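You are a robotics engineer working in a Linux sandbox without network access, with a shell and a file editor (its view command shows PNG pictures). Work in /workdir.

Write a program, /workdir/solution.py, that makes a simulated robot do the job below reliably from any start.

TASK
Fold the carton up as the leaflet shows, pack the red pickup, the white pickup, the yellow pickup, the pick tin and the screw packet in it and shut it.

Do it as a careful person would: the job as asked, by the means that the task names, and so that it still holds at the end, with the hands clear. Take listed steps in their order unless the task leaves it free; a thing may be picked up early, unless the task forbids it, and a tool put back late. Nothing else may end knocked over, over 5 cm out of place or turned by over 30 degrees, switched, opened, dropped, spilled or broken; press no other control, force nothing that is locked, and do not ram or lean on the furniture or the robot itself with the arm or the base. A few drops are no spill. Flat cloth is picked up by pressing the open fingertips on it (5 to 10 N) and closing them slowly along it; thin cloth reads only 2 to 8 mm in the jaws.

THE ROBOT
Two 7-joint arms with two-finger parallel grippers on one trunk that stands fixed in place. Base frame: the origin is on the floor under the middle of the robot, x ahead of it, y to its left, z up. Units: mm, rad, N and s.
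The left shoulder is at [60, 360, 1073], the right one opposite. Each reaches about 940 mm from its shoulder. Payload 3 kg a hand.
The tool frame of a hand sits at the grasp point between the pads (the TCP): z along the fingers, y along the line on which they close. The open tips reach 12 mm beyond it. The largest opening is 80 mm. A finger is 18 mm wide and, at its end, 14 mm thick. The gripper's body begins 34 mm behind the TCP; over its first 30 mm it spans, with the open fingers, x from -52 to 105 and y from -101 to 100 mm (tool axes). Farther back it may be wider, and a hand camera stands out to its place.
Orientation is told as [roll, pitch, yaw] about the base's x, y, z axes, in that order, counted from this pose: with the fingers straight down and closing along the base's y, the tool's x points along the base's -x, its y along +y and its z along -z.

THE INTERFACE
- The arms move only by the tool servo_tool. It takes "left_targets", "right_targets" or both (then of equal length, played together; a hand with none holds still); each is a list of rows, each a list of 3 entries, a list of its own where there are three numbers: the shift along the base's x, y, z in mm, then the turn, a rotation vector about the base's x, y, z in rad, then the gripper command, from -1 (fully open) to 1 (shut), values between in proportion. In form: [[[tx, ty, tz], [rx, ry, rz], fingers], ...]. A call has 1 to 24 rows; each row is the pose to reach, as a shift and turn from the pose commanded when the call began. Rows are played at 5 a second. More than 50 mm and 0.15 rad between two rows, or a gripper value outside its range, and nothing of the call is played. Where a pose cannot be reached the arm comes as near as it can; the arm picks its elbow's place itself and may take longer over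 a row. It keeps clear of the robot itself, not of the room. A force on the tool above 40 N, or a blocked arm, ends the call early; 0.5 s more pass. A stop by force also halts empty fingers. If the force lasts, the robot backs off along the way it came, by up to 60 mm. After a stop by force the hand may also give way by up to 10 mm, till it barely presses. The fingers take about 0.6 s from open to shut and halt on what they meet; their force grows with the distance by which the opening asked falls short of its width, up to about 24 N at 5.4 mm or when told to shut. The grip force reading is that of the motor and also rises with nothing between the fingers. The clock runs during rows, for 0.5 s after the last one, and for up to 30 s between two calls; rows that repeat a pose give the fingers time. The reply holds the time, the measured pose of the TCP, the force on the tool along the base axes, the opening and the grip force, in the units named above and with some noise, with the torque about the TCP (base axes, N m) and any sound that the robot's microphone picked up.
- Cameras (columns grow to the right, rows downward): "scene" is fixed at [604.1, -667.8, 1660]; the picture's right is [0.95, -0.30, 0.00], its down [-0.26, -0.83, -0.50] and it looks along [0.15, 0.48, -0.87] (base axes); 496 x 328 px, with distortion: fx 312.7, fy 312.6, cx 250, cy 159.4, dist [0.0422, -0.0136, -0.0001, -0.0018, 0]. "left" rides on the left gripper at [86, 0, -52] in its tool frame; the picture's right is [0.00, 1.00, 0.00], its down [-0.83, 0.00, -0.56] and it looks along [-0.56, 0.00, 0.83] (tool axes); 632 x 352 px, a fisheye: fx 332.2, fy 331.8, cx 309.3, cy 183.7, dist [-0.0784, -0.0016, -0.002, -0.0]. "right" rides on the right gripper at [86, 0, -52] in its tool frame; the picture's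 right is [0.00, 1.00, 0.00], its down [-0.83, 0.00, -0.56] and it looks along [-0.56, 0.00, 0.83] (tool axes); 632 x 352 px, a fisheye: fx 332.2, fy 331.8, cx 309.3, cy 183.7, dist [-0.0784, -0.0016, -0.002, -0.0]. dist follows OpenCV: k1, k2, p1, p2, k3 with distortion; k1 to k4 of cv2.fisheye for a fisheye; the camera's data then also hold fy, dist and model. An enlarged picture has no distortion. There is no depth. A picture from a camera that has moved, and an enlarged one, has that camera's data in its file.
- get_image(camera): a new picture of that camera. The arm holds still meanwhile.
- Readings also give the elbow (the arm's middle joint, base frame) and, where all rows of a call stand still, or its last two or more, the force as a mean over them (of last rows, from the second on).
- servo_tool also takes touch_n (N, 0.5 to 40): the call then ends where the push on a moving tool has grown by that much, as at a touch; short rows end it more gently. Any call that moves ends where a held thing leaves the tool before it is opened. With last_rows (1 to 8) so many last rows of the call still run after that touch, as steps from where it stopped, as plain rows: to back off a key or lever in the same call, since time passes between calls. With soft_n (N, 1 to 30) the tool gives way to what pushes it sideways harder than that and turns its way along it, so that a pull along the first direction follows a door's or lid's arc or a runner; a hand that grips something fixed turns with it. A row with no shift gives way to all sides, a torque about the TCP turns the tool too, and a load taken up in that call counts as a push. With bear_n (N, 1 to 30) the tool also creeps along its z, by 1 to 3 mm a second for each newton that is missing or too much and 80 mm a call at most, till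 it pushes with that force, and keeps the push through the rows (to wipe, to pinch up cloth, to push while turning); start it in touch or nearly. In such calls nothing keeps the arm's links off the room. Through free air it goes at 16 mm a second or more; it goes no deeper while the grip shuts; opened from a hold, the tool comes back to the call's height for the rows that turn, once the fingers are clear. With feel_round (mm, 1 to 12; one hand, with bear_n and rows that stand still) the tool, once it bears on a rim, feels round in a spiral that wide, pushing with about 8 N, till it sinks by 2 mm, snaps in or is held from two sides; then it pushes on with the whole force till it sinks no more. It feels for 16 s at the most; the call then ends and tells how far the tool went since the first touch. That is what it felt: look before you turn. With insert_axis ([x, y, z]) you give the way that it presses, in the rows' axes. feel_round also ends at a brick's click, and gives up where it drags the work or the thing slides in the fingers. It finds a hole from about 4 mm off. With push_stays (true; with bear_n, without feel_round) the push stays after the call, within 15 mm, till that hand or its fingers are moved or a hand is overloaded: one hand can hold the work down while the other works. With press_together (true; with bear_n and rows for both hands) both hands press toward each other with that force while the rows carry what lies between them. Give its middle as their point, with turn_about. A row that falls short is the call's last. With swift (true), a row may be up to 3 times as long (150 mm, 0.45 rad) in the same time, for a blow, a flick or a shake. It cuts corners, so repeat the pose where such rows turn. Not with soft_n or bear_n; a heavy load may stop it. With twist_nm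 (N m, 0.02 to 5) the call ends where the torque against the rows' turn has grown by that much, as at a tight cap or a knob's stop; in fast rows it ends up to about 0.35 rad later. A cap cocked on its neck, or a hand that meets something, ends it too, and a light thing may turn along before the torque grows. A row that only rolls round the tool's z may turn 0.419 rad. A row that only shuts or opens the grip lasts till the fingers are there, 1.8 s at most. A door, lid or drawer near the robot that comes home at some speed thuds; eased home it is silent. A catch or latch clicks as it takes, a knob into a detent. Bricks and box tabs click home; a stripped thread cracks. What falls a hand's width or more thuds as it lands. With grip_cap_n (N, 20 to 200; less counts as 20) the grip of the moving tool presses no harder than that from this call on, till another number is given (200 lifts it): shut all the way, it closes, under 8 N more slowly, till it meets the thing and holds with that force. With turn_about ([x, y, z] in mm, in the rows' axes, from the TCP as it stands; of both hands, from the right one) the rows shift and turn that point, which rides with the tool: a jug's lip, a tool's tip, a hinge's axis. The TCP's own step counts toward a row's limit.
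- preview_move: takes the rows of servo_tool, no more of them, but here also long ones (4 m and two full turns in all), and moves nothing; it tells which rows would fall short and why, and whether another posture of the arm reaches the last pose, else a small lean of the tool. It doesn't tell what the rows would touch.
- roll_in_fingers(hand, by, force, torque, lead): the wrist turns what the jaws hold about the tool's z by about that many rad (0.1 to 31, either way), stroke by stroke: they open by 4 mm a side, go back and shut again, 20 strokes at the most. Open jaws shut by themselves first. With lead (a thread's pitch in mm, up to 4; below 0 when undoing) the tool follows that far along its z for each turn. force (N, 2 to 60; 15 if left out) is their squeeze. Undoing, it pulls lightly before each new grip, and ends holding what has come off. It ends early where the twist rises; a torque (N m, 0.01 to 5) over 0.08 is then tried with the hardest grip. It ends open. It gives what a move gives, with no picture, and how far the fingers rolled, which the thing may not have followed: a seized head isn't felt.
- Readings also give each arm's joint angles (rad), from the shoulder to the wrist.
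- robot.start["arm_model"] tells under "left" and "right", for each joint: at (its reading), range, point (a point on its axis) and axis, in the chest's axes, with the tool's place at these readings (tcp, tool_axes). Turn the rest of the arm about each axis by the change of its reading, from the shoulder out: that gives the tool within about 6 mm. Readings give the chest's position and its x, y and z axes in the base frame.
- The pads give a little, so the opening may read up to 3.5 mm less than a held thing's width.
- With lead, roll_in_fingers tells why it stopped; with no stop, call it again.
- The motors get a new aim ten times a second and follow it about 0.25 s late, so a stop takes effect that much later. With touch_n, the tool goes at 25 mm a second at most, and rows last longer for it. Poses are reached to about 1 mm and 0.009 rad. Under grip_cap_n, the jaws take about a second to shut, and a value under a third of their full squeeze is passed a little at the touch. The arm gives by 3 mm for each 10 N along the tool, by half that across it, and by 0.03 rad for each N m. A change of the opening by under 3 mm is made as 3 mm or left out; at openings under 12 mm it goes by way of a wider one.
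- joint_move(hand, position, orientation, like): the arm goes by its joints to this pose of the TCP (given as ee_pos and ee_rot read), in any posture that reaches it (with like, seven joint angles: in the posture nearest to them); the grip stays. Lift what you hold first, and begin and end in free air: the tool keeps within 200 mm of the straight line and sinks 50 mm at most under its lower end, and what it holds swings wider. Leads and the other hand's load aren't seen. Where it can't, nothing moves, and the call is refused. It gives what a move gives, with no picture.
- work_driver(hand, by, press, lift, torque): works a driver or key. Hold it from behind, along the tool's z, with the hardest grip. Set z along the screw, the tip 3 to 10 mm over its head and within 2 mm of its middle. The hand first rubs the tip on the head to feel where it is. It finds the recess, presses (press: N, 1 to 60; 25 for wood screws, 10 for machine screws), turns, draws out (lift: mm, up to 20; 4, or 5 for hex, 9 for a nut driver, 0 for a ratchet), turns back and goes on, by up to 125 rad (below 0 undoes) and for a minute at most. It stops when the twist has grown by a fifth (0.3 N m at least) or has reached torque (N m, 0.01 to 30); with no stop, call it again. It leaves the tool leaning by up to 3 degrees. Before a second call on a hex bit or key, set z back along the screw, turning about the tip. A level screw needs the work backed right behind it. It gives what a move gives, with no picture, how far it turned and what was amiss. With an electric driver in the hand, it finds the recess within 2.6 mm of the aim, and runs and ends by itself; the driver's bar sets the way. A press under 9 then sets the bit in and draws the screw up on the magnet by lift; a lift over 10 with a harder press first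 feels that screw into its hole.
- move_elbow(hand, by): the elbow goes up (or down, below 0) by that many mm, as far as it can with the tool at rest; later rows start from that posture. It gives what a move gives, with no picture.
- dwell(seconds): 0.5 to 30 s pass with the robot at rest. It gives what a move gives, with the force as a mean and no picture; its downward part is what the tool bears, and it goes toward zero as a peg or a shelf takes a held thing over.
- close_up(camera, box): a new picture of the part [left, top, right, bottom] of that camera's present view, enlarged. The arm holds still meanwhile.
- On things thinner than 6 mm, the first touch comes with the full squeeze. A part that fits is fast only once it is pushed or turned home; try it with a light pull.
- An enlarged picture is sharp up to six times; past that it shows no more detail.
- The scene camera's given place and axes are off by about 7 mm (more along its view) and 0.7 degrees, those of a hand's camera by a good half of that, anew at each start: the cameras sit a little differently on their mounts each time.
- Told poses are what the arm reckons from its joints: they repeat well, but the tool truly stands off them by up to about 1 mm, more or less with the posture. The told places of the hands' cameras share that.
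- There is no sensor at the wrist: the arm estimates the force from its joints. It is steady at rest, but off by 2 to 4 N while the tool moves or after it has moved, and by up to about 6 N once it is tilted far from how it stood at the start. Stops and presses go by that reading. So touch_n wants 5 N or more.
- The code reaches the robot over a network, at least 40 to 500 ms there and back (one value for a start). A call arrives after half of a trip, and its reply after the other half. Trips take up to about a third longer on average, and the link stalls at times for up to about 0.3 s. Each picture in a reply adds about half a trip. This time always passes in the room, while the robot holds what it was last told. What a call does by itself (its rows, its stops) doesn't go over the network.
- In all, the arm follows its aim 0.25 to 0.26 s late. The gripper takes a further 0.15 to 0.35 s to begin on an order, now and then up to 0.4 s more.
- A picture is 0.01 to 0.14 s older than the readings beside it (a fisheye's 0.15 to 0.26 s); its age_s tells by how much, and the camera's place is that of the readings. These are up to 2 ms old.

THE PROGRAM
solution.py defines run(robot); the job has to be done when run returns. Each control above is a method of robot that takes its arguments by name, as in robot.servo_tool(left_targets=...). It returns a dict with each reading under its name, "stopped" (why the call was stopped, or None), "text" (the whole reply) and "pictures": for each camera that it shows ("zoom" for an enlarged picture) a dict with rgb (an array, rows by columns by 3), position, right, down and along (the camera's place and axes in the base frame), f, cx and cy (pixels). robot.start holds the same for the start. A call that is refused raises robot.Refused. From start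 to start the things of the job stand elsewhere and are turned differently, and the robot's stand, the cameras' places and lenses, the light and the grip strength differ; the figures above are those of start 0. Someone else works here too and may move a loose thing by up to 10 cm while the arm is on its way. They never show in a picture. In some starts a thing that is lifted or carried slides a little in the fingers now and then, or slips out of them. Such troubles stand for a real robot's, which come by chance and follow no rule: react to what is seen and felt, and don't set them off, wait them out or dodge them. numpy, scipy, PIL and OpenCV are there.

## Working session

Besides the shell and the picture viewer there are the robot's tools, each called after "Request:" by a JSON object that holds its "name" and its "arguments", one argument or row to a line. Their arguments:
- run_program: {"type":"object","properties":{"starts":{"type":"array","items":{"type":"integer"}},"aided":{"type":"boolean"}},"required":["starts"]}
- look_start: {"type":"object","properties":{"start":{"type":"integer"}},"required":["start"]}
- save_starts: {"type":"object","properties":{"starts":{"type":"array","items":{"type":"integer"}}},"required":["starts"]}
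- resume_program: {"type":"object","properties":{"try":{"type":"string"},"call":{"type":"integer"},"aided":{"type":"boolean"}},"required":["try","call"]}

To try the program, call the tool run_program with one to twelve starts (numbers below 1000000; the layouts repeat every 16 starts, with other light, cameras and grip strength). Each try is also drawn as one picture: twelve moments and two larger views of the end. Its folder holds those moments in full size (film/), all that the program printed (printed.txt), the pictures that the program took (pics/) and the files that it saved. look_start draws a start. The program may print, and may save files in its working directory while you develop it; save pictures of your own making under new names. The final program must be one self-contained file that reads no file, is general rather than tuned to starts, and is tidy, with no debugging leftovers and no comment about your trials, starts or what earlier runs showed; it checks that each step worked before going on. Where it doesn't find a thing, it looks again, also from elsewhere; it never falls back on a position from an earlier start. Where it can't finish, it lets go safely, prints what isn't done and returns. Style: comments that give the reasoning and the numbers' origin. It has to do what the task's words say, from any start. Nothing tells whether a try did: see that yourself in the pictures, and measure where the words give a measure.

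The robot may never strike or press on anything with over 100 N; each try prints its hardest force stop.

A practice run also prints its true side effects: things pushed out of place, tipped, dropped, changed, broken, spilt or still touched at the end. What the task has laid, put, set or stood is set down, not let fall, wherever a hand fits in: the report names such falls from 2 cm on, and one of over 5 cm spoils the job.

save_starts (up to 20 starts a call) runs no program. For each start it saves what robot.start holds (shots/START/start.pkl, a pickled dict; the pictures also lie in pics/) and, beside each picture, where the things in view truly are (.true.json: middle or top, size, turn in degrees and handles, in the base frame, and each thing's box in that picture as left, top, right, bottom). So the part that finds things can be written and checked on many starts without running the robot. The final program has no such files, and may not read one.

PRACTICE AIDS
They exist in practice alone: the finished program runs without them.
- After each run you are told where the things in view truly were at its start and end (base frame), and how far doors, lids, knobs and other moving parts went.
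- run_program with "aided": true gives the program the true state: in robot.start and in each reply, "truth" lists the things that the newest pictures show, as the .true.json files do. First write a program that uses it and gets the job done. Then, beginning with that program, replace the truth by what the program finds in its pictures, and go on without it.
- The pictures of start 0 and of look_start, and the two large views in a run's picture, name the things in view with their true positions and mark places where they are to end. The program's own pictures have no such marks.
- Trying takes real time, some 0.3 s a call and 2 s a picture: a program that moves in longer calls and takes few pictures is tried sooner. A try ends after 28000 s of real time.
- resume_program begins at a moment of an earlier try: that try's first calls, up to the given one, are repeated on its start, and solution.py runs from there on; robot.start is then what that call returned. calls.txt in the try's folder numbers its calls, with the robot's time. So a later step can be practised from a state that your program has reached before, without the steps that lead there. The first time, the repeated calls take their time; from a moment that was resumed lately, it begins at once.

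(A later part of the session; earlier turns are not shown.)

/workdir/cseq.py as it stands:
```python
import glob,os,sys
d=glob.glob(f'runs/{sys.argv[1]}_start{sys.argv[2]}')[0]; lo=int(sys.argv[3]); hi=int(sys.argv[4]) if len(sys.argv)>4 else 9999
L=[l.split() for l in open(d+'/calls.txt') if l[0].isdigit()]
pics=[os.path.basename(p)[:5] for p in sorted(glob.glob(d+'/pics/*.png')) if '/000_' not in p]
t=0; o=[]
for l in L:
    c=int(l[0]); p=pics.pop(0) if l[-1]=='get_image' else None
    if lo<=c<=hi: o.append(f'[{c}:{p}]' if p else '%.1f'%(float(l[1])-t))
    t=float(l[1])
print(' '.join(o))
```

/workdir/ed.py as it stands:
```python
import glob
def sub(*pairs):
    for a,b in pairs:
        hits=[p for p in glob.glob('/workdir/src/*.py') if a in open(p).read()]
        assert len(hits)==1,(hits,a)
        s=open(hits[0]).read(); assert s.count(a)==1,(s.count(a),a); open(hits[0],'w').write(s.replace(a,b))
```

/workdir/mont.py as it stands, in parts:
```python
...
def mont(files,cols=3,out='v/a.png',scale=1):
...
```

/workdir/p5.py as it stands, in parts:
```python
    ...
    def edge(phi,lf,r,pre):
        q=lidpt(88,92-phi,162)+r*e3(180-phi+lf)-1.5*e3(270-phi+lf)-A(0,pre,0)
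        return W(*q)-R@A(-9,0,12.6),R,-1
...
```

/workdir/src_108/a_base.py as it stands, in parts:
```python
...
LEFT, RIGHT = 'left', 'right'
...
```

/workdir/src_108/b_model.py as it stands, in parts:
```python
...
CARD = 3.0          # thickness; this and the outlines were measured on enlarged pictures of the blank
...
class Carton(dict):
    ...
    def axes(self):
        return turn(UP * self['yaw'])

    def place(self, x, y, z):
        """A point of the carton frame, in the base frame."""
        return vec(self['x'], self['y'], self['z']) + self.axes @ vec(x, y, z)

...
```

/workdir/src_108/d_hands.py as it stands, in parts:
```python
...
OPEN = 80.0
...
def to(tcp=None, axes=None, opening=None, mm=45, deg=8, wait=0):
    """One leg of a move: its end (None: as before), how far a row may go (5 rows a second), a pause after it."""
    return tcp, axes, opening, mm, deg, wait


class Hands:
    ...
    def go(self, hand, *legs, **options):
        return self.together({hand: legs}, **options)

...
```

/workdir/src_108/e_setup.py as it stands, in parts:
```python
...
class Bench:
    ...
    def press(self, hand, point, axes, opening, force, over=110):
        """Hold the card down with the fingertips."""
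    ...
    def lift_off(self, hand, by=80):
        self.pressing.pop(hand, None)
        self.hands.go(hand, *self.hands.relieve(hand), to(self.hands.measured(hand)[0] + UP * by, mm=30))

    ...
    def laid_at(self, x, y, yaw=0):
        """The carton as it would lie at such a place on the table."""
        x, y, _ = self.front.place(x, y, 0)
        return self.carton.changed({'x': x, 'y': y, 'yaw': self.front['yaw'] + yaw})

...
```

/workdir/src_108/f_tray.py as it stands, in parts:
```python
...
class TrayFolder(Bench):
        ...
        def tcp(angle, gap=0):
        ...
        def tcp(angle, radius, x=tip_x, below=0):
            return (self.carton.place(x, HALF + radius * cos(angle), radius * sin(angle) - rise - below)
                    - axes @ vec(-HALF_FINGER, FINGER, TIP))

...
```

```bash
cd /workdir && cat src/h_pack.py; for s in 64 65 70 71 72 75 79 82 83; do echo "# $s"; cat runs/108_start$s/printed.txt; done
```

```text
# ---------------------------------------------------------------- the things to pack

THING_HEIGHT = 16.5
BOARD = 9.0                     # the board that they lie on is this thick
MAT_TINT = (-0.05, -0.035)      # as it reads when white things read white


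class Outline:
    """A thing as seen from above: a rectangle, or a disc if it is as long as it is wide."""

    def __init__(self, length, width):
        self.length, self.width, self.round = length, width, length == width

    def outside(self, offsets, yaw):
        """How far these offsets from its middle lie outside it when it is turned by yaw, and whether past an end."""
        x, y, _ = np.moveaxis(abs(offsets @ turn(UP * yaw)), -1, 0)
        past_end, past_side = x - self.length / 2, y - self.width / 2
        return np.hypot(x, y) - self.width / 2 if self.round else np.maximum(past_end, past_side), past_end > past_side

    def patterns(self, patch, yaw):
        """Weights that average a top view over its top, and over a rim round that."""
        beyond, at_end = self.outside(patch, yaw)
        rim = (beyond > 3) & (beyond < 12)
        # The ends weigh as much as the sides, so that a long strip such as the table's border doesn't match.
        top, ends, sides = (np.float32(part / part.sum()) for part in (beyond < 0, rim & at_end, rim & ~at_end))
        return top, (ends + sides) / 2


class Thing(Outline):
    """Its hues (None: white), the size of its top, and where and at which yaw of the hand it is set in the tray."""

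    def __init__(self, name, hues, length, width, slot, yaw=-90):
        super().__init__(length, width)
        self.name, self.hues, self.slot, self.yaw = name, hues, slot, yaw
        self.on_its_side = Outline(length + 4, THING_HEIGHT + 5)       # some of its other faces show as well


# The slots leave a finger's room beside each thing, and keep clear of the back ears, the wings and the flap.
# The tin's is the farthest from the left shoulder, so there the hand is turned to be able to lean toward that.
THINGS = [Thing('red pickup', (-14, 17), 70, 17.5, (-45, 28)),
          Thing('white pickup', None, 70, 17.5, (-5, 28)),
          Thing('yellow pickup', (32, 72), 70, 17.5, (35, 28)),
          Thing('pick tin', (162, 198), 47, 47, (25, -46), yaw=-50),
          Thing('screw packet', (244, 295), 52, 36, (-40, -42))]


def find_thing(view, thing, outlines, middle, reach):
    """Look for a thing up to `reach` round this point, at its height. Returns its place and turn, or None."""
    step, half = 1.5, 51
    patch = table_grid((-half, half + 1), (-half, half + 1), 0, step)
    grid = table_grid((-reach - half, reach + half), (-reach - half, reach + half), 0, step) + middle
    pixels = view.project(grid)
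    seen = sample(view.valid, pixels) > 0.99
    if not seen.any():
        return None
    tint = np.clip(sample(view.tint, pixels) + MAT_TINT, -0.9, 0.9)
    balanced = np.insert((1 + tint) / (1 - tint), 1, 1, -1) * (sample(view.rgb[..., 1], pixels) * seen)[..., None]
    hue, saturation, _ = cv2.split(cv2.cvtColor(np.float32(balanced), cv2.COLOR_RGB2HSV))
    pale = (saturation < 0.22) & (balanced.min(2) > 1.3 * np.median(balanced.min(2)[seen]))     # print, poles, glare
    if thing.hues is None:
        colours = [pale]
    else:       # yellow differs from card only in being stronger, so it is also looked for at a higher saturation
        fits = (hue - thing.hues[0]) % 360 < thing.hues[1] - thing.hues[0]
        colours = [fits & (saturation > least) for least in (0.17, 0.45)]
    best, found = 0.6, None
    for outline, yaw in [(o, yaw) for o in outlines for yaw in ([-90] if o.round else range(-180, 0, 3))]:
        top, rim = outline.patterns(patch, yaw)
        for colour in colours:
            scores = (cv2.matchTemplate(np.float32(colour | pale), top - 1.5 * rim, cv2.TM_CCORR)
                      * np.minimum(cv2.matchTemplate(np.float32(colour), top, cv2.TM_CCORR) / 0.3, 1))
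            _, score, _, (column, row) = cv2.minMaxLoc(cv2.GaussianBlur(scores, (0, 0), 1))
            if score > best:
                best, found = score, (grid[row + len(patch) // 2, column + len(patch) // 2], yaw)
    global LAST; LAST = best  # DEV
    return found


class Packer(LidFolder):
    """Step 9 of the leaflet. The left hand packs, and the right one keeps its camera on the tray."""

    GRIP_AT = 4.5           # the fingertips stay this far over a thing's foot, so that the palm clears the walls
    LEEWAY = 8              # between a thing and each open finger; the looks are good to 3 mm

    def __init__(self, robot):
        super().__init__(robot)
        self.seen_at = {}       # thing -> its place and turn
        self.slipped = set()
        self.let_in = set()     # the things that left the fingers over the tray
        self.to_redo = {}       # a thing that fell -> how many more goes it gets at being set down properly

    def find(self, view, thing, middle, reach):
        return find_thing(view, thing, [thing] + [thing.on_its_side] * (thing in self.slipped), middle, reach)

    def look_for(self, things):
        """Look over the table from above, part by part, till these things are found."""
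        for thing in things:
            self.seen_at.pop(thing, None)
        for x, y in ((190, 170), (190, 20), (100, -110), (190, 320), (300, 170), (80, 120)):
            over = within_reach(self.front.place(x, y, 230), 715)       # it is less this high up, and leaning out
            view = self.view_from(LEFT, over, self.front.axes @ pointing(-90, 0, -15))
            for thing in things:
                found = thing not in self.seen_at and self.find(view, thing, self.front.place(x, y - 40, 20), 230)
                if found:
                    self.seen_at[thing] = found
            if all(thing in self.seen_at for thing in things):
                return

    def sight(self, thing):
        """Look at a thing from right above. It may have been moved since it was last seen, or have slipped."""
        for _ in range(4):
            if thing not in self.seen_at:
                self.look_for([thing])
            if thing not in self.seen_at:
                break
            place, yaw = self.seen_at.pop(thing)
            view = self.view_from(LEFT, within_reach(place, UPRIGHT_REACH) + UP * 80, pointing(yaw), over=90)
            found = self.find(view, thing, place, 90)
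            if found:
                self.seen_at[thing] = found
                if np.linalg.norm(found[0] - place) < 25 and abs(wrap(found[1] - yaw, 180)) < 30:
                    return True
        return False

    def in_tray(self, place):
        return (place - self.carton.place(0, 0, 0)) @ self.carton.axes

    def is_in_tray(self, place):
        return abs(self.in_tray(place)[:2]).max() < HALF

    def off_limits(self, thing, margin=0):
        """How far a thing lies outside the room that the wings (|x| over 76) and the flap (y over 73) leave free."""
        place, yaw = self.seen_at[thing]
        extent = abs(turn(UP * (yaw - self.carton['yaw']) * (not thing.round))) @ vec(thing.length, thing.width, 0) / 2
        middle = self.in_tray(place) * (1, 1, 0)
        self.note(thing, middle, margin)  # DEV
        return middle - np.clip(middle, vec(-76, -88, -99) + extent + margin, vec(76, 73, 99) - extent - margin)

    # -- where the tray stands

    def packing_place(self):
        """If the table stands far off, the tray is left to overhang it a little, so that the slots are in reach."""
        return self.tray_place(inset=np.clip(630 - self.front['x'], 72, 98))

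    def tray_stands_at(self, goal):
        """The right camera sees the tray only to about 8 mm from here, so it just checks what the left hand knows."""
        def is_near(other):
            return (np.linalg.norm(self.in_tray(other.place(0, 0, 0))) < 13
                    and abs(wrap(self.carton['yaw'] - other['yaw'])) < 4)

        known = self.carton
        self.observe(RIGHT, (0, -260, 250), (90, 0, 0), {'back': (10, 60)}, over=250)
        if not is_near(known):
            return False
        self.carton = known
        return is_near(goal)

    def stand_tray_at(self, goal):
        self.achieve('standing the tray in its place', lambda: self.tray_stands_at(goal),
                     lambda _: self.leave_tray_at(goal))

    # -- moving the things

    def feel_down(self, slow_from):
        """Lower the left hand till it touches, gently from that height of its tips on. Returns their height."""
        (x, y, _), tips = self.hands.tcp[LEFT], leading(self.hands.axes[LEFT], -UP)[2]
        legs = [to(vec(x, y, self.height(z) - tips), mm=mm) for z, mm in ((slow_from, 5), (-6, 2))
                if self.height(z) - tips < self.hands.tcp[LEFT][2]]
        self.hands.go(LEFT, *legs, touch_n=7)
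        return self.hands.tcp[LEFT][2] + tips - self.height(0)

    def drag(self, thing, shift, aside=0):
        """Slide a thing with the shut fingertips on its top; they have more friction on it than it has below."""
        place, yaw = self.seen_at[thing]
        spot = place + aside
        if self.is_in_tray(place):      # the fingers keep off the walls
            spot = self.carton.place(*np.clip(self.in_tray(spot), -62, 62))
        x, y, _ = spot - SHOULDER[LEFT]
        axes = pointing(math.degrees(math.atan2(y, x)) - 180, *lean_to_reach(spot))
        above = vec(*spot[:2], self.height(WALL + 8)) - leading(axes, -UP)
        self.hands.travel(LEFT, above, axes, 0, self.height(90))
        self.feel_down(BOARD + THING_HEIGHT + 6)
        tcp, shift = self.hands.tcp[LEFT] - UP * 5 * GIVE, shift * (1, 1, 0)
        self.hands.go(LEFT, to(tcp, mm=2), to(tcp + shift, mm=5))
        self.report(f'dragged {shift.round()}', LEFT, ())
        self.lift_off(LEFT, 70)
        self.seen_at[thing] = place + shift, yaw

    def way_clear(self, thing):
        """The shortest shift that gives both fingers room beside a thing, which may have landed close to another."""
        place, yaw = self.seen_at[thing]
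        view, side = self.view(LEFT), -1 if self.is_in_tray(place) else 1
        others = [(other, self.find(view, other, place, 110)) for other in THINGS if other is not thing]
        lengthwise, across = swing(EX, EY, yaw), swing(EY, -EX, yaw)
        fingers = place + np.outer((-1, 1), across) * (thing.width / 2 + self.LEEWAY + FINGER / 2)
        rim = place + np.array([lengthwise * cos(angle) * thing.length / 2 + across * sin(angle) * thing.width / 2
                                for angle in range(0, 360, 30)])

        def gap(points):        # the walls take up from 79 to 88 mm off the tray's middle
            gaps = [other.outside(points - found[0], found[1])[0] for other, found in others if found]
            return np.min(gaps + [side * (abs(self.in_tray(points)[:, :2]).max(1) - 83.5) - 4.5])

        def merit(shift):       # 10 mm round a finger's middle are enough; nor should it run into anything
            return min(gap(fingers + shift), 10) + 2 * min(gap(rim + shift / 2), gap(rim + shift), 0)

        shifts = [swing(EX, EY, angle) * length for length in (15, 30, 45, 60) for angle in range(0, 360, 30)]
        return max([np.zeros(3)] + [shift for shift in shifts if reach_of(place + shift) < UPRIGHT_REACH], key=merit)

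    def holds(self, thing):
        return THING_HEIGHT - 5 < self.hands.width(LEFT) < thing.width + 5

    def release(self):
        self.loaded.clear()
        self.hands.go(LEFT, to(opening=self.hands.width(LEFT) + 9, wait=0.8),
                      to(self.hands.tcp[LEFT] + UP * 20, mm=8), to(self.hands.tcp[LEFT] + UP * 70, mm=25))

    def lower_into_tray(self, thing, axes):
        """Carry what the hand holds to its slot and down, till it rests on the base or on another thing."""
        # It stays just clear of the other things as long as it can, so that it wouldn't fall far.
        # Over the wall it has 24 mm to spare, in case it has slid or tilted in the fingers.
        lifted, high = self.hands.tcp[LEFT] + UP * 26, WALL + CARD + 24 + self.GRIP_AT + TIP
        before_wall = to(self.carton.place(0, 150, lifted[2] - self.height(0)), axes, mm=25)
        self.hands.go(LEFT, to(lifted, mm=8), *([before_wall] if self.in_tray(lifted)[1] > 150 else []))
        for share in (1, 0.8, 0.6):     # if it lands on an ear or a wall, try nearer to the middle
            if not self.holds(thing):
                break
            slot = self.carton.place(*vec(*thing.slot) * share, high)
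            self.hands.go(LEFT, to(vec(*self.hands.tcp[LEFT][:2], slot[2]), mm=25), to(slot, axes, mm=25))
            tips = self.feel_down(CARD + self.GRIP_AT + 12) if self.holds(thing) else np.inf
            if tips < CARD + THING_HEIGHT + self.GRIP_AT + 6:
                self.seen_at[thing] = vec(*slot[:2], self.height(20)), wrap(self.carton['yaw'], 180) - 90
                return
        raise Trouble('it found no room in the tray' if self.holds(thing) else 'it slipped out of the fingers')

    def carry_in(self, thing):
        # It is taken with the lean that its slot needs, so that it stays level all the way.
        place, yaw = self.seen_at[thing]
        upright = pointing(0, *lean_to_reach(self.carton.place(*thing.slot, 0)) @ turn(UP * thing.yaw)[:2, :2])
        axes = turn(UP * yaw) @ upright
        self.hands.travel(LEFT, vec(*place[:2], self.height(WALL + 8 + TIP)), axes, thing.width + 2 * self.LEEWAY,
                          self.height(90))
        self.feel_down(BOARD + 8)
        taken = self.hands.tcp[LEFT] + UP * self.GRIP_AT
        self.hands.go(LEFT, to(taken, mm=3), to(opening=0, wait=1))
        if not self.holds(thing):
            raise Trouble('it is not in the fingers')
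        self.loaded.add(LEFT)
        self.hands.lost_at = None
        try:
            if not self.tray_stands_at(self.packing_place()):
                raise Trouble('the tray has been moved')
            self.lower_into_tray(thing, self.carton.axes @ turn(UP * thing.yaw) @ upright)
            self.to_redo[thing] = 0
        except Trouble:
            if self.holds(thing):       # it goes back to where it was taken
                self.hands.travel(LEFT, taken + UP * 8, axes, 0, self.height(WALL + 45))
                self.feel_down(BOARD + 8)
            else:
                self.slipped.add(thing)
                self.to_redo[thing] = 4
                del self.seen_at[thing]
            raise
        finally:
            if self.is_in_tray(self.hands.tcp[LEFT] if self.hands.lost_at is None else self.hands.lost_at):
                self.let_in.add(thing)
            self.release()

    def fetch(self, thing, attempt):
        """One go at a thing: carry it to its slot, or first slide it to where the fingers can take it."""
        place, _ = self.seen_at[thing]
        self.to_redo[thing] = max(self.to_redo.get(thing, 0) - 1, 0)
        if self.is_in_tray(place) and self.off_limits(thing).any():
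            return self.drag(thing, self.carton.axes @ -self.off_limits(thing, margin=12))
        if reach_of(place) > UPRIGHT_REACH + 5:
            nearer = within_reach(place, UPRIGHT_REACH - 12) - place
            return self.drag(thing, nearer, unit(nearer) * (thing.width / 2 - 12))      # nearer its edge it might tip
        shift = self.way_clear(thing) if attempt % 2 else np.zeros(3)
        if shift.any():
            self.drag(thing, shift)
        else:
            self.carry_in(thing)

    def pack(self):
        def is_packed(thing):
            self.stand_tray_at(self.packing_place())
            if self.sight(thing):
                return not self.off_limits(thing).any() and not self.to_redo.get(thing)
            if thing not in self.let_in:
                raise Trouble('it was not found')
            print(f'The {thing.name} went into the tray and is nowhere else, but cannot be made out in there.')
            return True

        def pack_one(thing):
            self.achieve(f'packing the {thing.name}', lambda: is_packed(thing), lambda n: self.fetch(thing, n), tries=9)

        def turn_of(thing):
            """Those nearest to the tray go first, and what has to be drawn nearer waits till its way is clear."""
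            if thing not in self.seen_at:
                return np.inf, 0
            place, _ = self.seen_at[thing]
            return max(reach_of(place), UPRIGHT_REACH - 7), np.linalg.norm(self.in_tray(place))

        self.leave_tray_at(self.packing_place())
        self.stand_tray_at(self.packing_place())
        self.look_for(THINGS)
        order = sorted(THINGS, key=turn_of)
        for thing in order:
            with contextlib.suppress(Trouble):      # it gets another turn when the others are out of its way
                pack_one(thing)
        for thing in order:                         # this round also finds what a later one has knocked aside
            pack_one(thing)
        self.stand_tray_at(self.tray_place())
# 64
Trouble with packing the yellow pickup: it is not in the fingers.
Trouble with packing the yellow pickup: it is not in the fingers.
The carton is folded, packed and shut.
# 65
Trouble with rolling the front wall over: stopped in row 2 (left hand): the force on the tool passed its limit at 40 N.
Trouble with packing the screw packet: it slipped out of the fingers.
Trouble with packing the screw packet: it slipped out of the fingers.
The carton is folded, packed and shut.
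# 70
Trouble with packing the yellow pickup: it is not in the fingers.
The carton is folded, packed and shut.
# 71
Trouble with packing the screw packet: it is not in the fingers.
The carton is folded, packed and shut.
# 72
Trouble with rolling the front wall over: stopped in row 8 (left hand): the force on the tool passed its limit at 40 N.
The carton is folded, packed and shut.
# 75
The carton is folded, packed and shut.
# 79
Trouble with standing the tray in its place: the front wall is not in the fingers.
Trouble with packing the pick tin: it slipped out of the fingers.
The carton is folded, packed and shut.
# 82
The carton is folded, packed and shut.
# 83
The carton is folded, packed and shut.
```

```bash
cd /workdir && for s in 65 72 70; do echo "# $s"; python3 cseq.py 108 $s 140 235; done
```

```text
# 65
1.4 1.0 [142:175_r] 1.7 1.1 [145:178_r] 2.8 5.4 5.4 2.4 1.5 1.0 [152:187_r] 1.7 1.0 [155:190_r] 2.5 4.2 2.8 4.2 2.4 1.4 2.0 1.3 1.0 [165:201_l] 4.3 1.6 3.0 1.3 1.0 [171:208_l] 4.4 5.4 5.4 3.6 2.4 1.1 [178:216_l] 2.9 5.4 1.6 3.1 2.4 1.6 1.4 4.5 1.4 3.2 3.0 1.6 3.2 1.3 1.2 1.2 2.0 3.4 1.6 1.6 2.2 1.4 1.0 2.6 3.2 1.1 3.5 1.8 [207:248_l] 2.3 3.2 2.8 2.0 1.9 1.6 1.0 [215:256_l] 4.0 3.0 1.9 1.1 1.9 1.0 [222:264_r] 2.2 5.4 5.0 2.1 1.0 [228:270_r] 1.8 1.0 [231:274_r] 3.0 5.4 5.0 2.1
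# 72
2.4 1.7 1.2 [143:176_r] 2.1 1.2 [146:179_r] 2.7 4.3 2.8 4.4 2.6 1.6 2.2 1.4 1.2 [156:190_l] 4.2 1.8 5.8 3.4 2.6 2.8 1.4 1.2 [165:200_l] 4.0 1.8 3.2 1.4 1.3 [171:207_l] 4.5 5.7 5.7 3.4 2.8 1.2 [178:215_l] 3.2 5.8 1.8 3.2 2.6 1.8 1.6 4.7 1.6 3.4 3.2 2.0 3.4 1.5 1.4 1.4 2.2 2.8 1.8 1.6 2.7 2.8 4.5 1.2 3.6 1.2 [205:245_l] 2.5 3.5 3.0 2.2 3.8 1.8 1.2 [213:253_l] 4.3 3.2 2.3 1.3 2.0 1.2 [220:261_r] 2.5 5.9 5.2 2.3 1.2 [226:267_r] 2.2 1.2 [229:271_r] 2.8 6.1 5.2 1.8 1.2 [235:277_r]
# 70
5.6 5.5 2.1 2.3 1.1 [145:178_r] 1.8 1.2 [148:181_r] 2.6 4.3 2.9 4.3 2.3 1.5 2.1 1.3 1.2 [158:193_l] 3.6 1.7 3.1 1.3 1.1 [164:199_l] 4.3 5.5 6.3 2.9 2.5 1.2 [171:207_l] 3.1 5.5 1.8 3.1 2.5 1.7 1.7 4.5 1.5 3.3 1.4 1.3 1.3 2.1 3.3 1.7 1.5 2.4 1.5 3.7 4.3 3.5 1.1 [195:234_l] 1.9 3.4 2.9 2.2 3.5 1.7 1.2 [203:243_l] 4.3 3.1 2.1 1.7 1.1 [209:249_r] 2.5 6.2 5.1 1.7 1.1 [215:256_r] 2.0 1.1 [218:259_r] 2.6 5.7 5.3 1.7 1.1 [224:266_r] 1.6 2.5 1.1 [228:270_r] 4.0 3.1 2.2 3.1 5.5 4.1 5.5
```

```bash
cd /workdir && for s in 64 70 71; do echo "# $s"; python3 cseq.py 108 $s 300 520; done
```

```text
# 64
3.8 5.4 1.9 5.4 3.1 1.0 0.7 2.8 1.0 [309:356_r] 1.3 1.1 1.0 [313:360_r] 3.8 2.9 2.0 3.0 5.3 4.0 5.4 0.9 0.8 3.2 0.9 [325:373_r] 1.6 1.2 0.9 [329:377_r] 4.7 3.6 5.4 1.5 4.0 0.8 3.3 1.0 [338:387_r] 1.3 2.7 1.6 1.0 [343:392_r] 3.7 0.9 [346:395_l] 2.3 0.9 [349:398_r] 2.2 0.9 [352:401_l] 1.3 3.6 2.8 1.0 1.1 1.0 [359:408_r] 2.5 2.5 5.1 3.0 1.0 1.1 1.0 [367:417_r] 1.5 1.2 0.9 [371:421_l] 1.3 0.9 [374:424_r] 3.2 0.9 [377:427_l] 1.8 2.5 3.0 2.7 1.0 1.1 1.0 [385:435_r] 1.3 1.7 0.9 [389:439_l] 1.5 0.9 [392:443_l] 1.1 [394:445_l] 4.2 3.0 1.6 1.6 0.9 1.2 1.0 [402:453_r] 1.3 3.7 1.0 [406:457_l] 1.8 2.5 2.9 2.6 1.0 1.1 1.0 [414:465_r] 1.2 1.7 0.9 [418:469_l] 1.1 [420:471_l] 4.1 2.9 1.6 1.5 1.0 1.2 0.9 [428:480_r] 1.3 3.7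 1.0 [432:484_l] 2.1 3.8 3.0 1.0 1.1 1.0 [439:491_r] 3.6 2.2 5.2 2.9 1.0 1.2 0.9 [447:500_r] 1.2 1.7 0.9 [451:504_l] 1.3 0.9 [454:507_r] 2.6 0.9 [457:510_l] 1.2 3.8 2.8 0.9 1.2 1.0 [464:517_r] 3.0 2.6 4.7 3.1 0.9 1.2 1.0 [472:525_r] 1.6 2.1 1.0 [476:529_l] 1.2 0.9 [479:532_r] 3.3 1.0 [482:536_l] 3.9 3.1 2.4 1.6 0.9 1.2 1.0 [490:544_r] 1.2 3.8 1.0 [494:548_l] 1.1 [496:550_l] 1.9 4.0 2.8 1.0 1.2 0.9 [503:557_r] 3.2 2.0 5.1 2.9 1.0 1.3 0.9 [511:566_r] 1.3 1.7 0.9 [515:570_l] 1.3 0.9 [518:573_r] 2.8 1.0
# 70
1.3 1.2 [302:350_r] 4.0 3.1 2.1 3.1 5.5 4.1 5.6 1.2 1.1 3.3 1.1 [314:362_r] 1.4 1.3 1.2 [318:367_r] 4.7 3.8 5.5 1.7 4.3 0.9 3.6 1.1 [327:376_r] 1.5 2.7 2.5 1.1 [332:381_r] 3.8 1.2 [335:385_l] 2.5 1.2 [338:388_r] 2.2 1.2 [341:391_l] 1.5 4.1 2.9 1.2 1.3 1.1 [348:398_r] 2.7 2.7 5.5 3.2 1.1 1.3 1.1 [356:406_r] 1.8 1.8 1.2 [360:411_l] 1.5 1.1 [363:414_r] 3.8 1.1 [366:417_l] 2.0 2.5 3.0 2.7 1.1 1.3 1.2 [374:425_r] 1.4 1.8 1.1 [378:429_l] 1.5 1.2 [381:432_l] 1.3 [383:434_l] 1.8 4.1 2.9 1.1 1.4 1.1 [390:442_r] 3.5 2.3 5.0 3.0 1.1 1.3 1.2 [398:450_r] 1.4 1.9 1.1 [402:454_l] 1.5 1.1 [405:457_r] 2.9 1.1 [408:460_l] 1.6 4.1 3.2 1.1 1.3 1.2 [415:468_r] 3.3 2.7 5.5 3.1 1.1 1.3 1.1 [423:476_r] 1.7 2.4 1.1 [427:480_l] 1.4 1.1 [430:483_r] 3.2 1.2 [433:486_l] 1.9 4.2 3.2 1.2 1.3 1.1 [440:493_r] 3.7 2.1 5.3 3.1 1.2 1.3 1.1 [448:502_r] 1.5 1.8 1.1 [452:506_l] 1.5 1.1 [455:509_r] 3.4 1.1 [458:512_l] 2.0 4.1 2.9 1.2 1.3 1.1 [465:519_r] 4.0 2.3 5.1 3.2 1.1 1.3 1.1 [473:528_r] 1.5 1.3 1.1 [477:532_l] 1.5 1.1 [480:535_r] 2.0 1.2 [483:538_l] 1.5 1.2 [486:541_r] 2.1 1.1 [489:544_l] 2.2 1.1 [492:547_r] 1.8 1.2 [495:550_l] 1.5 1.1 [498:553_r] 1.9 1.2 [501:556_l] 1.5 1.1 [504:559_r] 1.7 1.1 [507:562_l] 1.5 1.2 [510:565_r] 3.5 3.5 1.1 [514:570_r] 6.5 3.3 1.3 1.2 4.9 5.5
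# 71
[300:349_r] 4.1 4.2 5.7 2.4 5.8 3.4 1.5 1.2 3.2 1.3 [311:361_r] 1.8 1.6 1.3 [315:365_r] 5.1 3.3 2.4 3.4 5.7 4.4 5.7 1.4 1.1 3.6 1.4 [327:378_r] 1.7 1.6 1.4 [331:382_r] 5.5 4.0 5.8 1.9 4.6 1.1 3.8 1.3 [340:392_r] 1.9 3.0 2.0 1.3 [345:397_r] 4.2 1.4 [348:400_l] 2.7 1.4 [351:403_r] 2.6 1.4 [354:406_l] 2.1 3.0 3.7 2.9 1.4 1.5 1.4 [362:415_r] 1.8 2.0 1.4 [366:419_l] 2.1 1.3 [369:422_l] 1.7 [371:424_l] 4.7 3.5 1.9 2.0 1.3 1.6 1.4 [379:432_r] 1.8 4.2 1.3 [383:436_l] 2.4 4.2 3.0 1.4 1.6 1.3 [390:444_r] 3.0 3.0 5.1 3.2 1.3 1.6 1.4 [398:452_r] 2.4 2.3 1.3 [402:456_l] 4.7 3.3 1.2 1.2 2.9 1.6 1.5 [410:464_r] 4.2 1.4 [413:467_l] 1.9 1.3 [416:471_r] 3.8 1.4 [419:474_l] 2.4 4.3 3.2 1.5 1.5 1.4 [426:481_r] 3.4 2.6 5.6 3.2 1.4 1.5 1.4 [434:489_r] 1.8 2.1 1.3 [438:493_l] 1.9 1.3 [441:496_r] 3.1 1.4 [444:500_l] 2.4 4.3 3.4 1.3 1.6 1.4 [451:507_r] 3.8 2.3 5.5 3.2 1.3 1.6 1.4 [459:515_r] 1.9 2.1 1.4 [463:519_l] 1.9 1.3 [466:522_r] 3.4 1.4 [469:525_l] 1.8 4.2 3.2 1.4 1.6 1.3 [476:533_r] 3.6 3.1 5.7 3.3 1.4 1.5 1.4 [484:541_r] 2.3 2.6 1.4 [488:545_l] 1.8 1.4 [491:548_r] 3.6 1.4 [494:551_l] 2.4 4.4 3.2 1.3 1.6 1.3 [501:558_r] 4.2 2.6 5.7 3.3 1.3 1.6 1.4 [509:567_r] 1.8 2.1 1.3 [513:571_l] 1.9 1.3 [516:574_r] 2.2 1.3 [519:577_l] 1.9
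```

```bash
cd /workdir && python -c "
from mont import mont
P='runs/108_start64/pics/'
mont([P+f for f in ('427_left.png','439_left.png','445_left.png','457_left.png','469_left.png','471_left.png')],cols=2,scale=1)"
```

```text
(no output)
```

View /workdir/v/a.png

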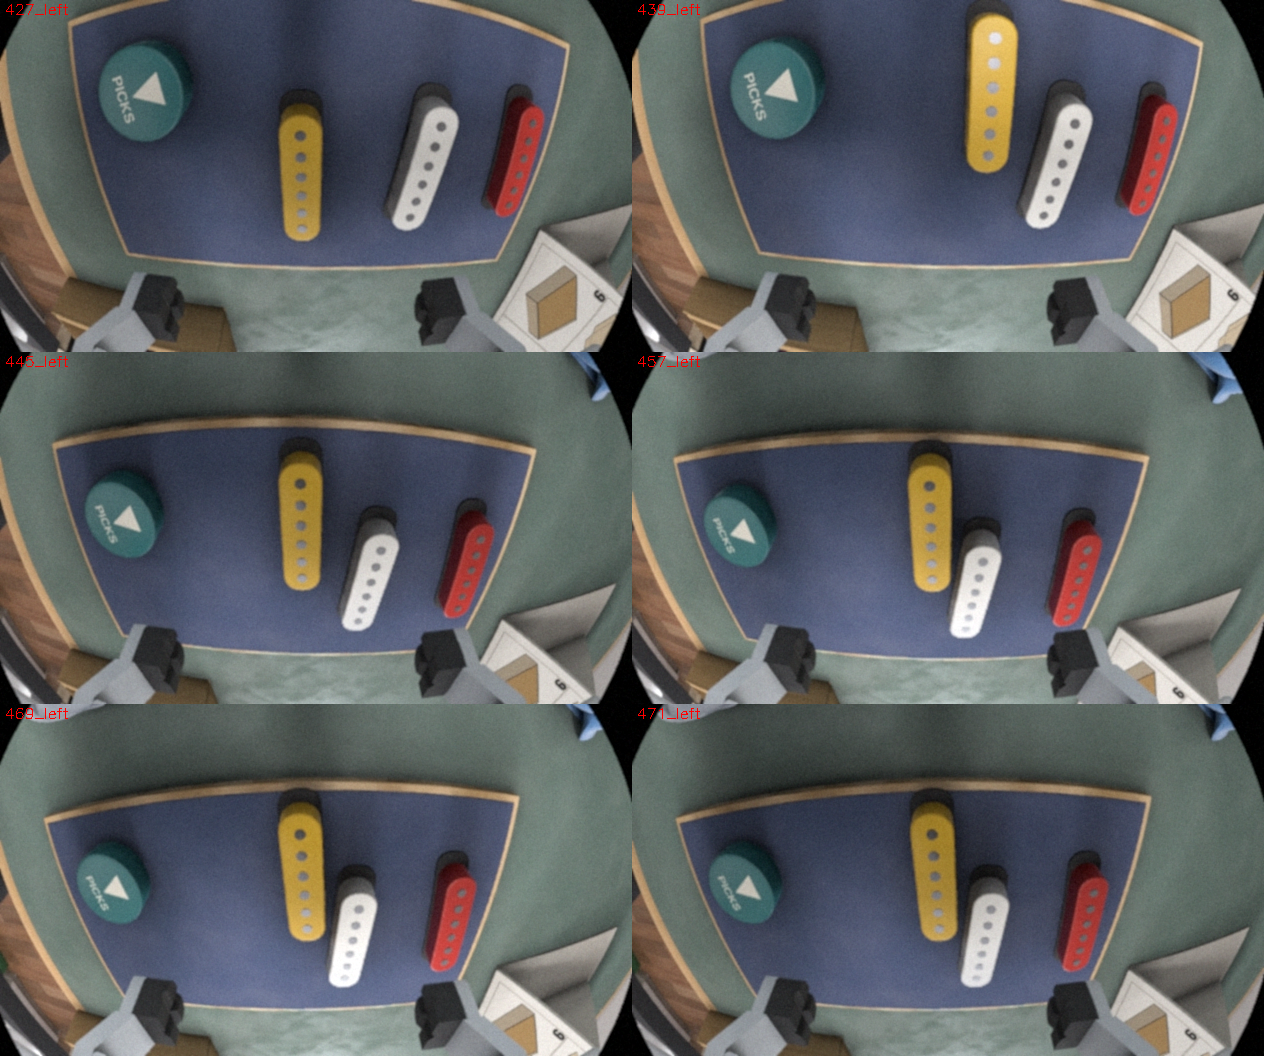

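```bash
cd /workdir && python - <<'F'
import glob,re
seen={}
for f in sorted(glob.glob('runs/*/printed.txt')):
    t=open(f).read()
    m=re.search(r'front (\d+) (\S+) room (\S+)',t)
    if not m: continue
    s=int(f.split('start')[1].split('/')[0])
    part=t.split('== lay_blank')[1].split('== ')[0] if '== lay_blank' in t else ''
    seen[s%16]=(f[5:-12],m.groups(),re.findall(r'see\d+ r q\S+ (\d+ -?\d+ \S+)',part),'STOP' in part)
for k in sorted(seen): print(k,seen[k])
F
```

```text
0 ('084_start16', ('531', '-0.0', '18'), ['710 -219 10.7', '666 -226 9.3', '651 -228 1.0', '591 -227 -0.0'], False)
1 ('098_start17', ('581', '-0.3', '4'), ['738 -275 -16.1', '695 -263 -13.9', '638 -260 -2.0', '637 -208 -0.3'], False)
2 ('081_start2', ('530', '0.1', '118'), ['692 -172 22.2', '649 -188 19.0', '619 -189 1.8', '593 -190 0.5'], False)
3 ('100_start51', ('530', '-0.2', '118'), ['741 -176 -7.3', '696 -169 -6.2', '589 -165 -0.2'], False)
4 ('100_start36', ('531', '0.2', '82'), ['732 -166 16.4', '690 -177 14.0', '668 -177 1.7', '592 -178 0.3'], False)
5 ('081_start5', ('532', '-0.4', '20'), ['710 -220 -8.4', '666 -214 -7.6', '635 -214 -1.3', '592 -212 -0.9'], False)
6 ('084_start22', ('531', '0.0', '58'), ['697 -190 30.4', '657 -211 26.0', '623 -217 5.7', '591 -217 0.4'], False)
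7 ('084_start23', ('532', '-0.1', '49'), ['696 -274 25.5', '655 -293 21.9', '619 -297 1.7', '620 -257 0.2', '591 -257 0.2'], False)
8 ('084_start24', ('530', '-0.1', '78'), ['720 -165 -7.4', '675 -158 -6.5', '669 -175 -3.9', '589 -174 -0.2'], False)
9 ('111_start73', ('533', '-0.4', '-21'), ['723 -212 18.0', '681 -223 15.0', '657 -224 0.9', '656 -224 0.9', '659 -240 1.1', '593 -241 -0.6'], True)
10 ('076_start10', ('533', '-0.3', '15'), ['724 -226 -10.6', '681 -218 -9.5', '644 -218 -1.6', '594 -217 -0.6'], False)
11 ('084_start27', ('532', '-0.3', '16'), ['758 -252 -14.9', '714 -241 -12.8', '669 -231 -11.1', '623 -230 -1.7', '591 -230 -0.5'], False)
12 ('081_start12', ('531', '-0.1', '21'), ['715 -216 1.7', '591 -216 0.1'], False)
15 ('098_start15', ('533', '-0.5', '-69'), ['700 -320 -17.2', '632 -315 -2.7', '633 -283 -1.1', '591 -281 -1.1'], False)
```

```bash
cd /workdir && python - <<'F'
from ed import sub
sub(("""        self.go(hand, to(first, mm=25), *across, to(tcp, axes, mm=25))
""","""        # The fingers may begin 0.75 s late and then take 0.6 s, and they must be there before the hand comes down.
        fingers = [to(wait=0.8)] if abs(opening - self.opening[hand]) > 5 else []
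        self.go(hand, to(first, mm=25), *across, *fingers, to(tcp, axes, mm=25))
"""),
("""    def shove(self, contacts, goal):
        \"\"\"Push the blank to the goal with the two open fingers on these two points of its edge.\"\"\"
""","""    def draw_blank(self, goal):
        \"\"\"Slide the blank with the fingertips on its middle; they have more friction on it than the mat has.\"\"\"
        self.press(RIGHT, (0, -70, CARD), self.axes(90), OPEN, 12)
        self.hands.go(RIGHT, to(self.hands.tcp[RIGHT] + goal.place(0, 0, 0) - self.carton.place(0, 0, 0), mm=4))
        self.lift_off(RIGHT)
        self.carton = goal

    def shove(self, contacts, goal):
        \"\"\"Push the blank to the goal with the two open fingers on these two points of its edge (None: on top).\"\"\"
        if contacts is None:
            return self.draw_blank(goal)
"""),
("""        if y > y_most:
            return ((45, 192.8), (-45, 192.8)), self.laid_at(x, max(y_most - 12, (y_most + y_least) / 2))
""","""        if y > y_most:      # the fingers need 35 mm between its front end and what lies beyond
            return (((45, 192.8), (-45, 192.8)) if self.room - y > 192.8 + 35 else None,
                    self.laid_at(x, max(y_most - 12, (y_most + y_least) / 2)))
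"""))
F
./mk Try "survey lay_blank end"
```

```text
(no output)
```

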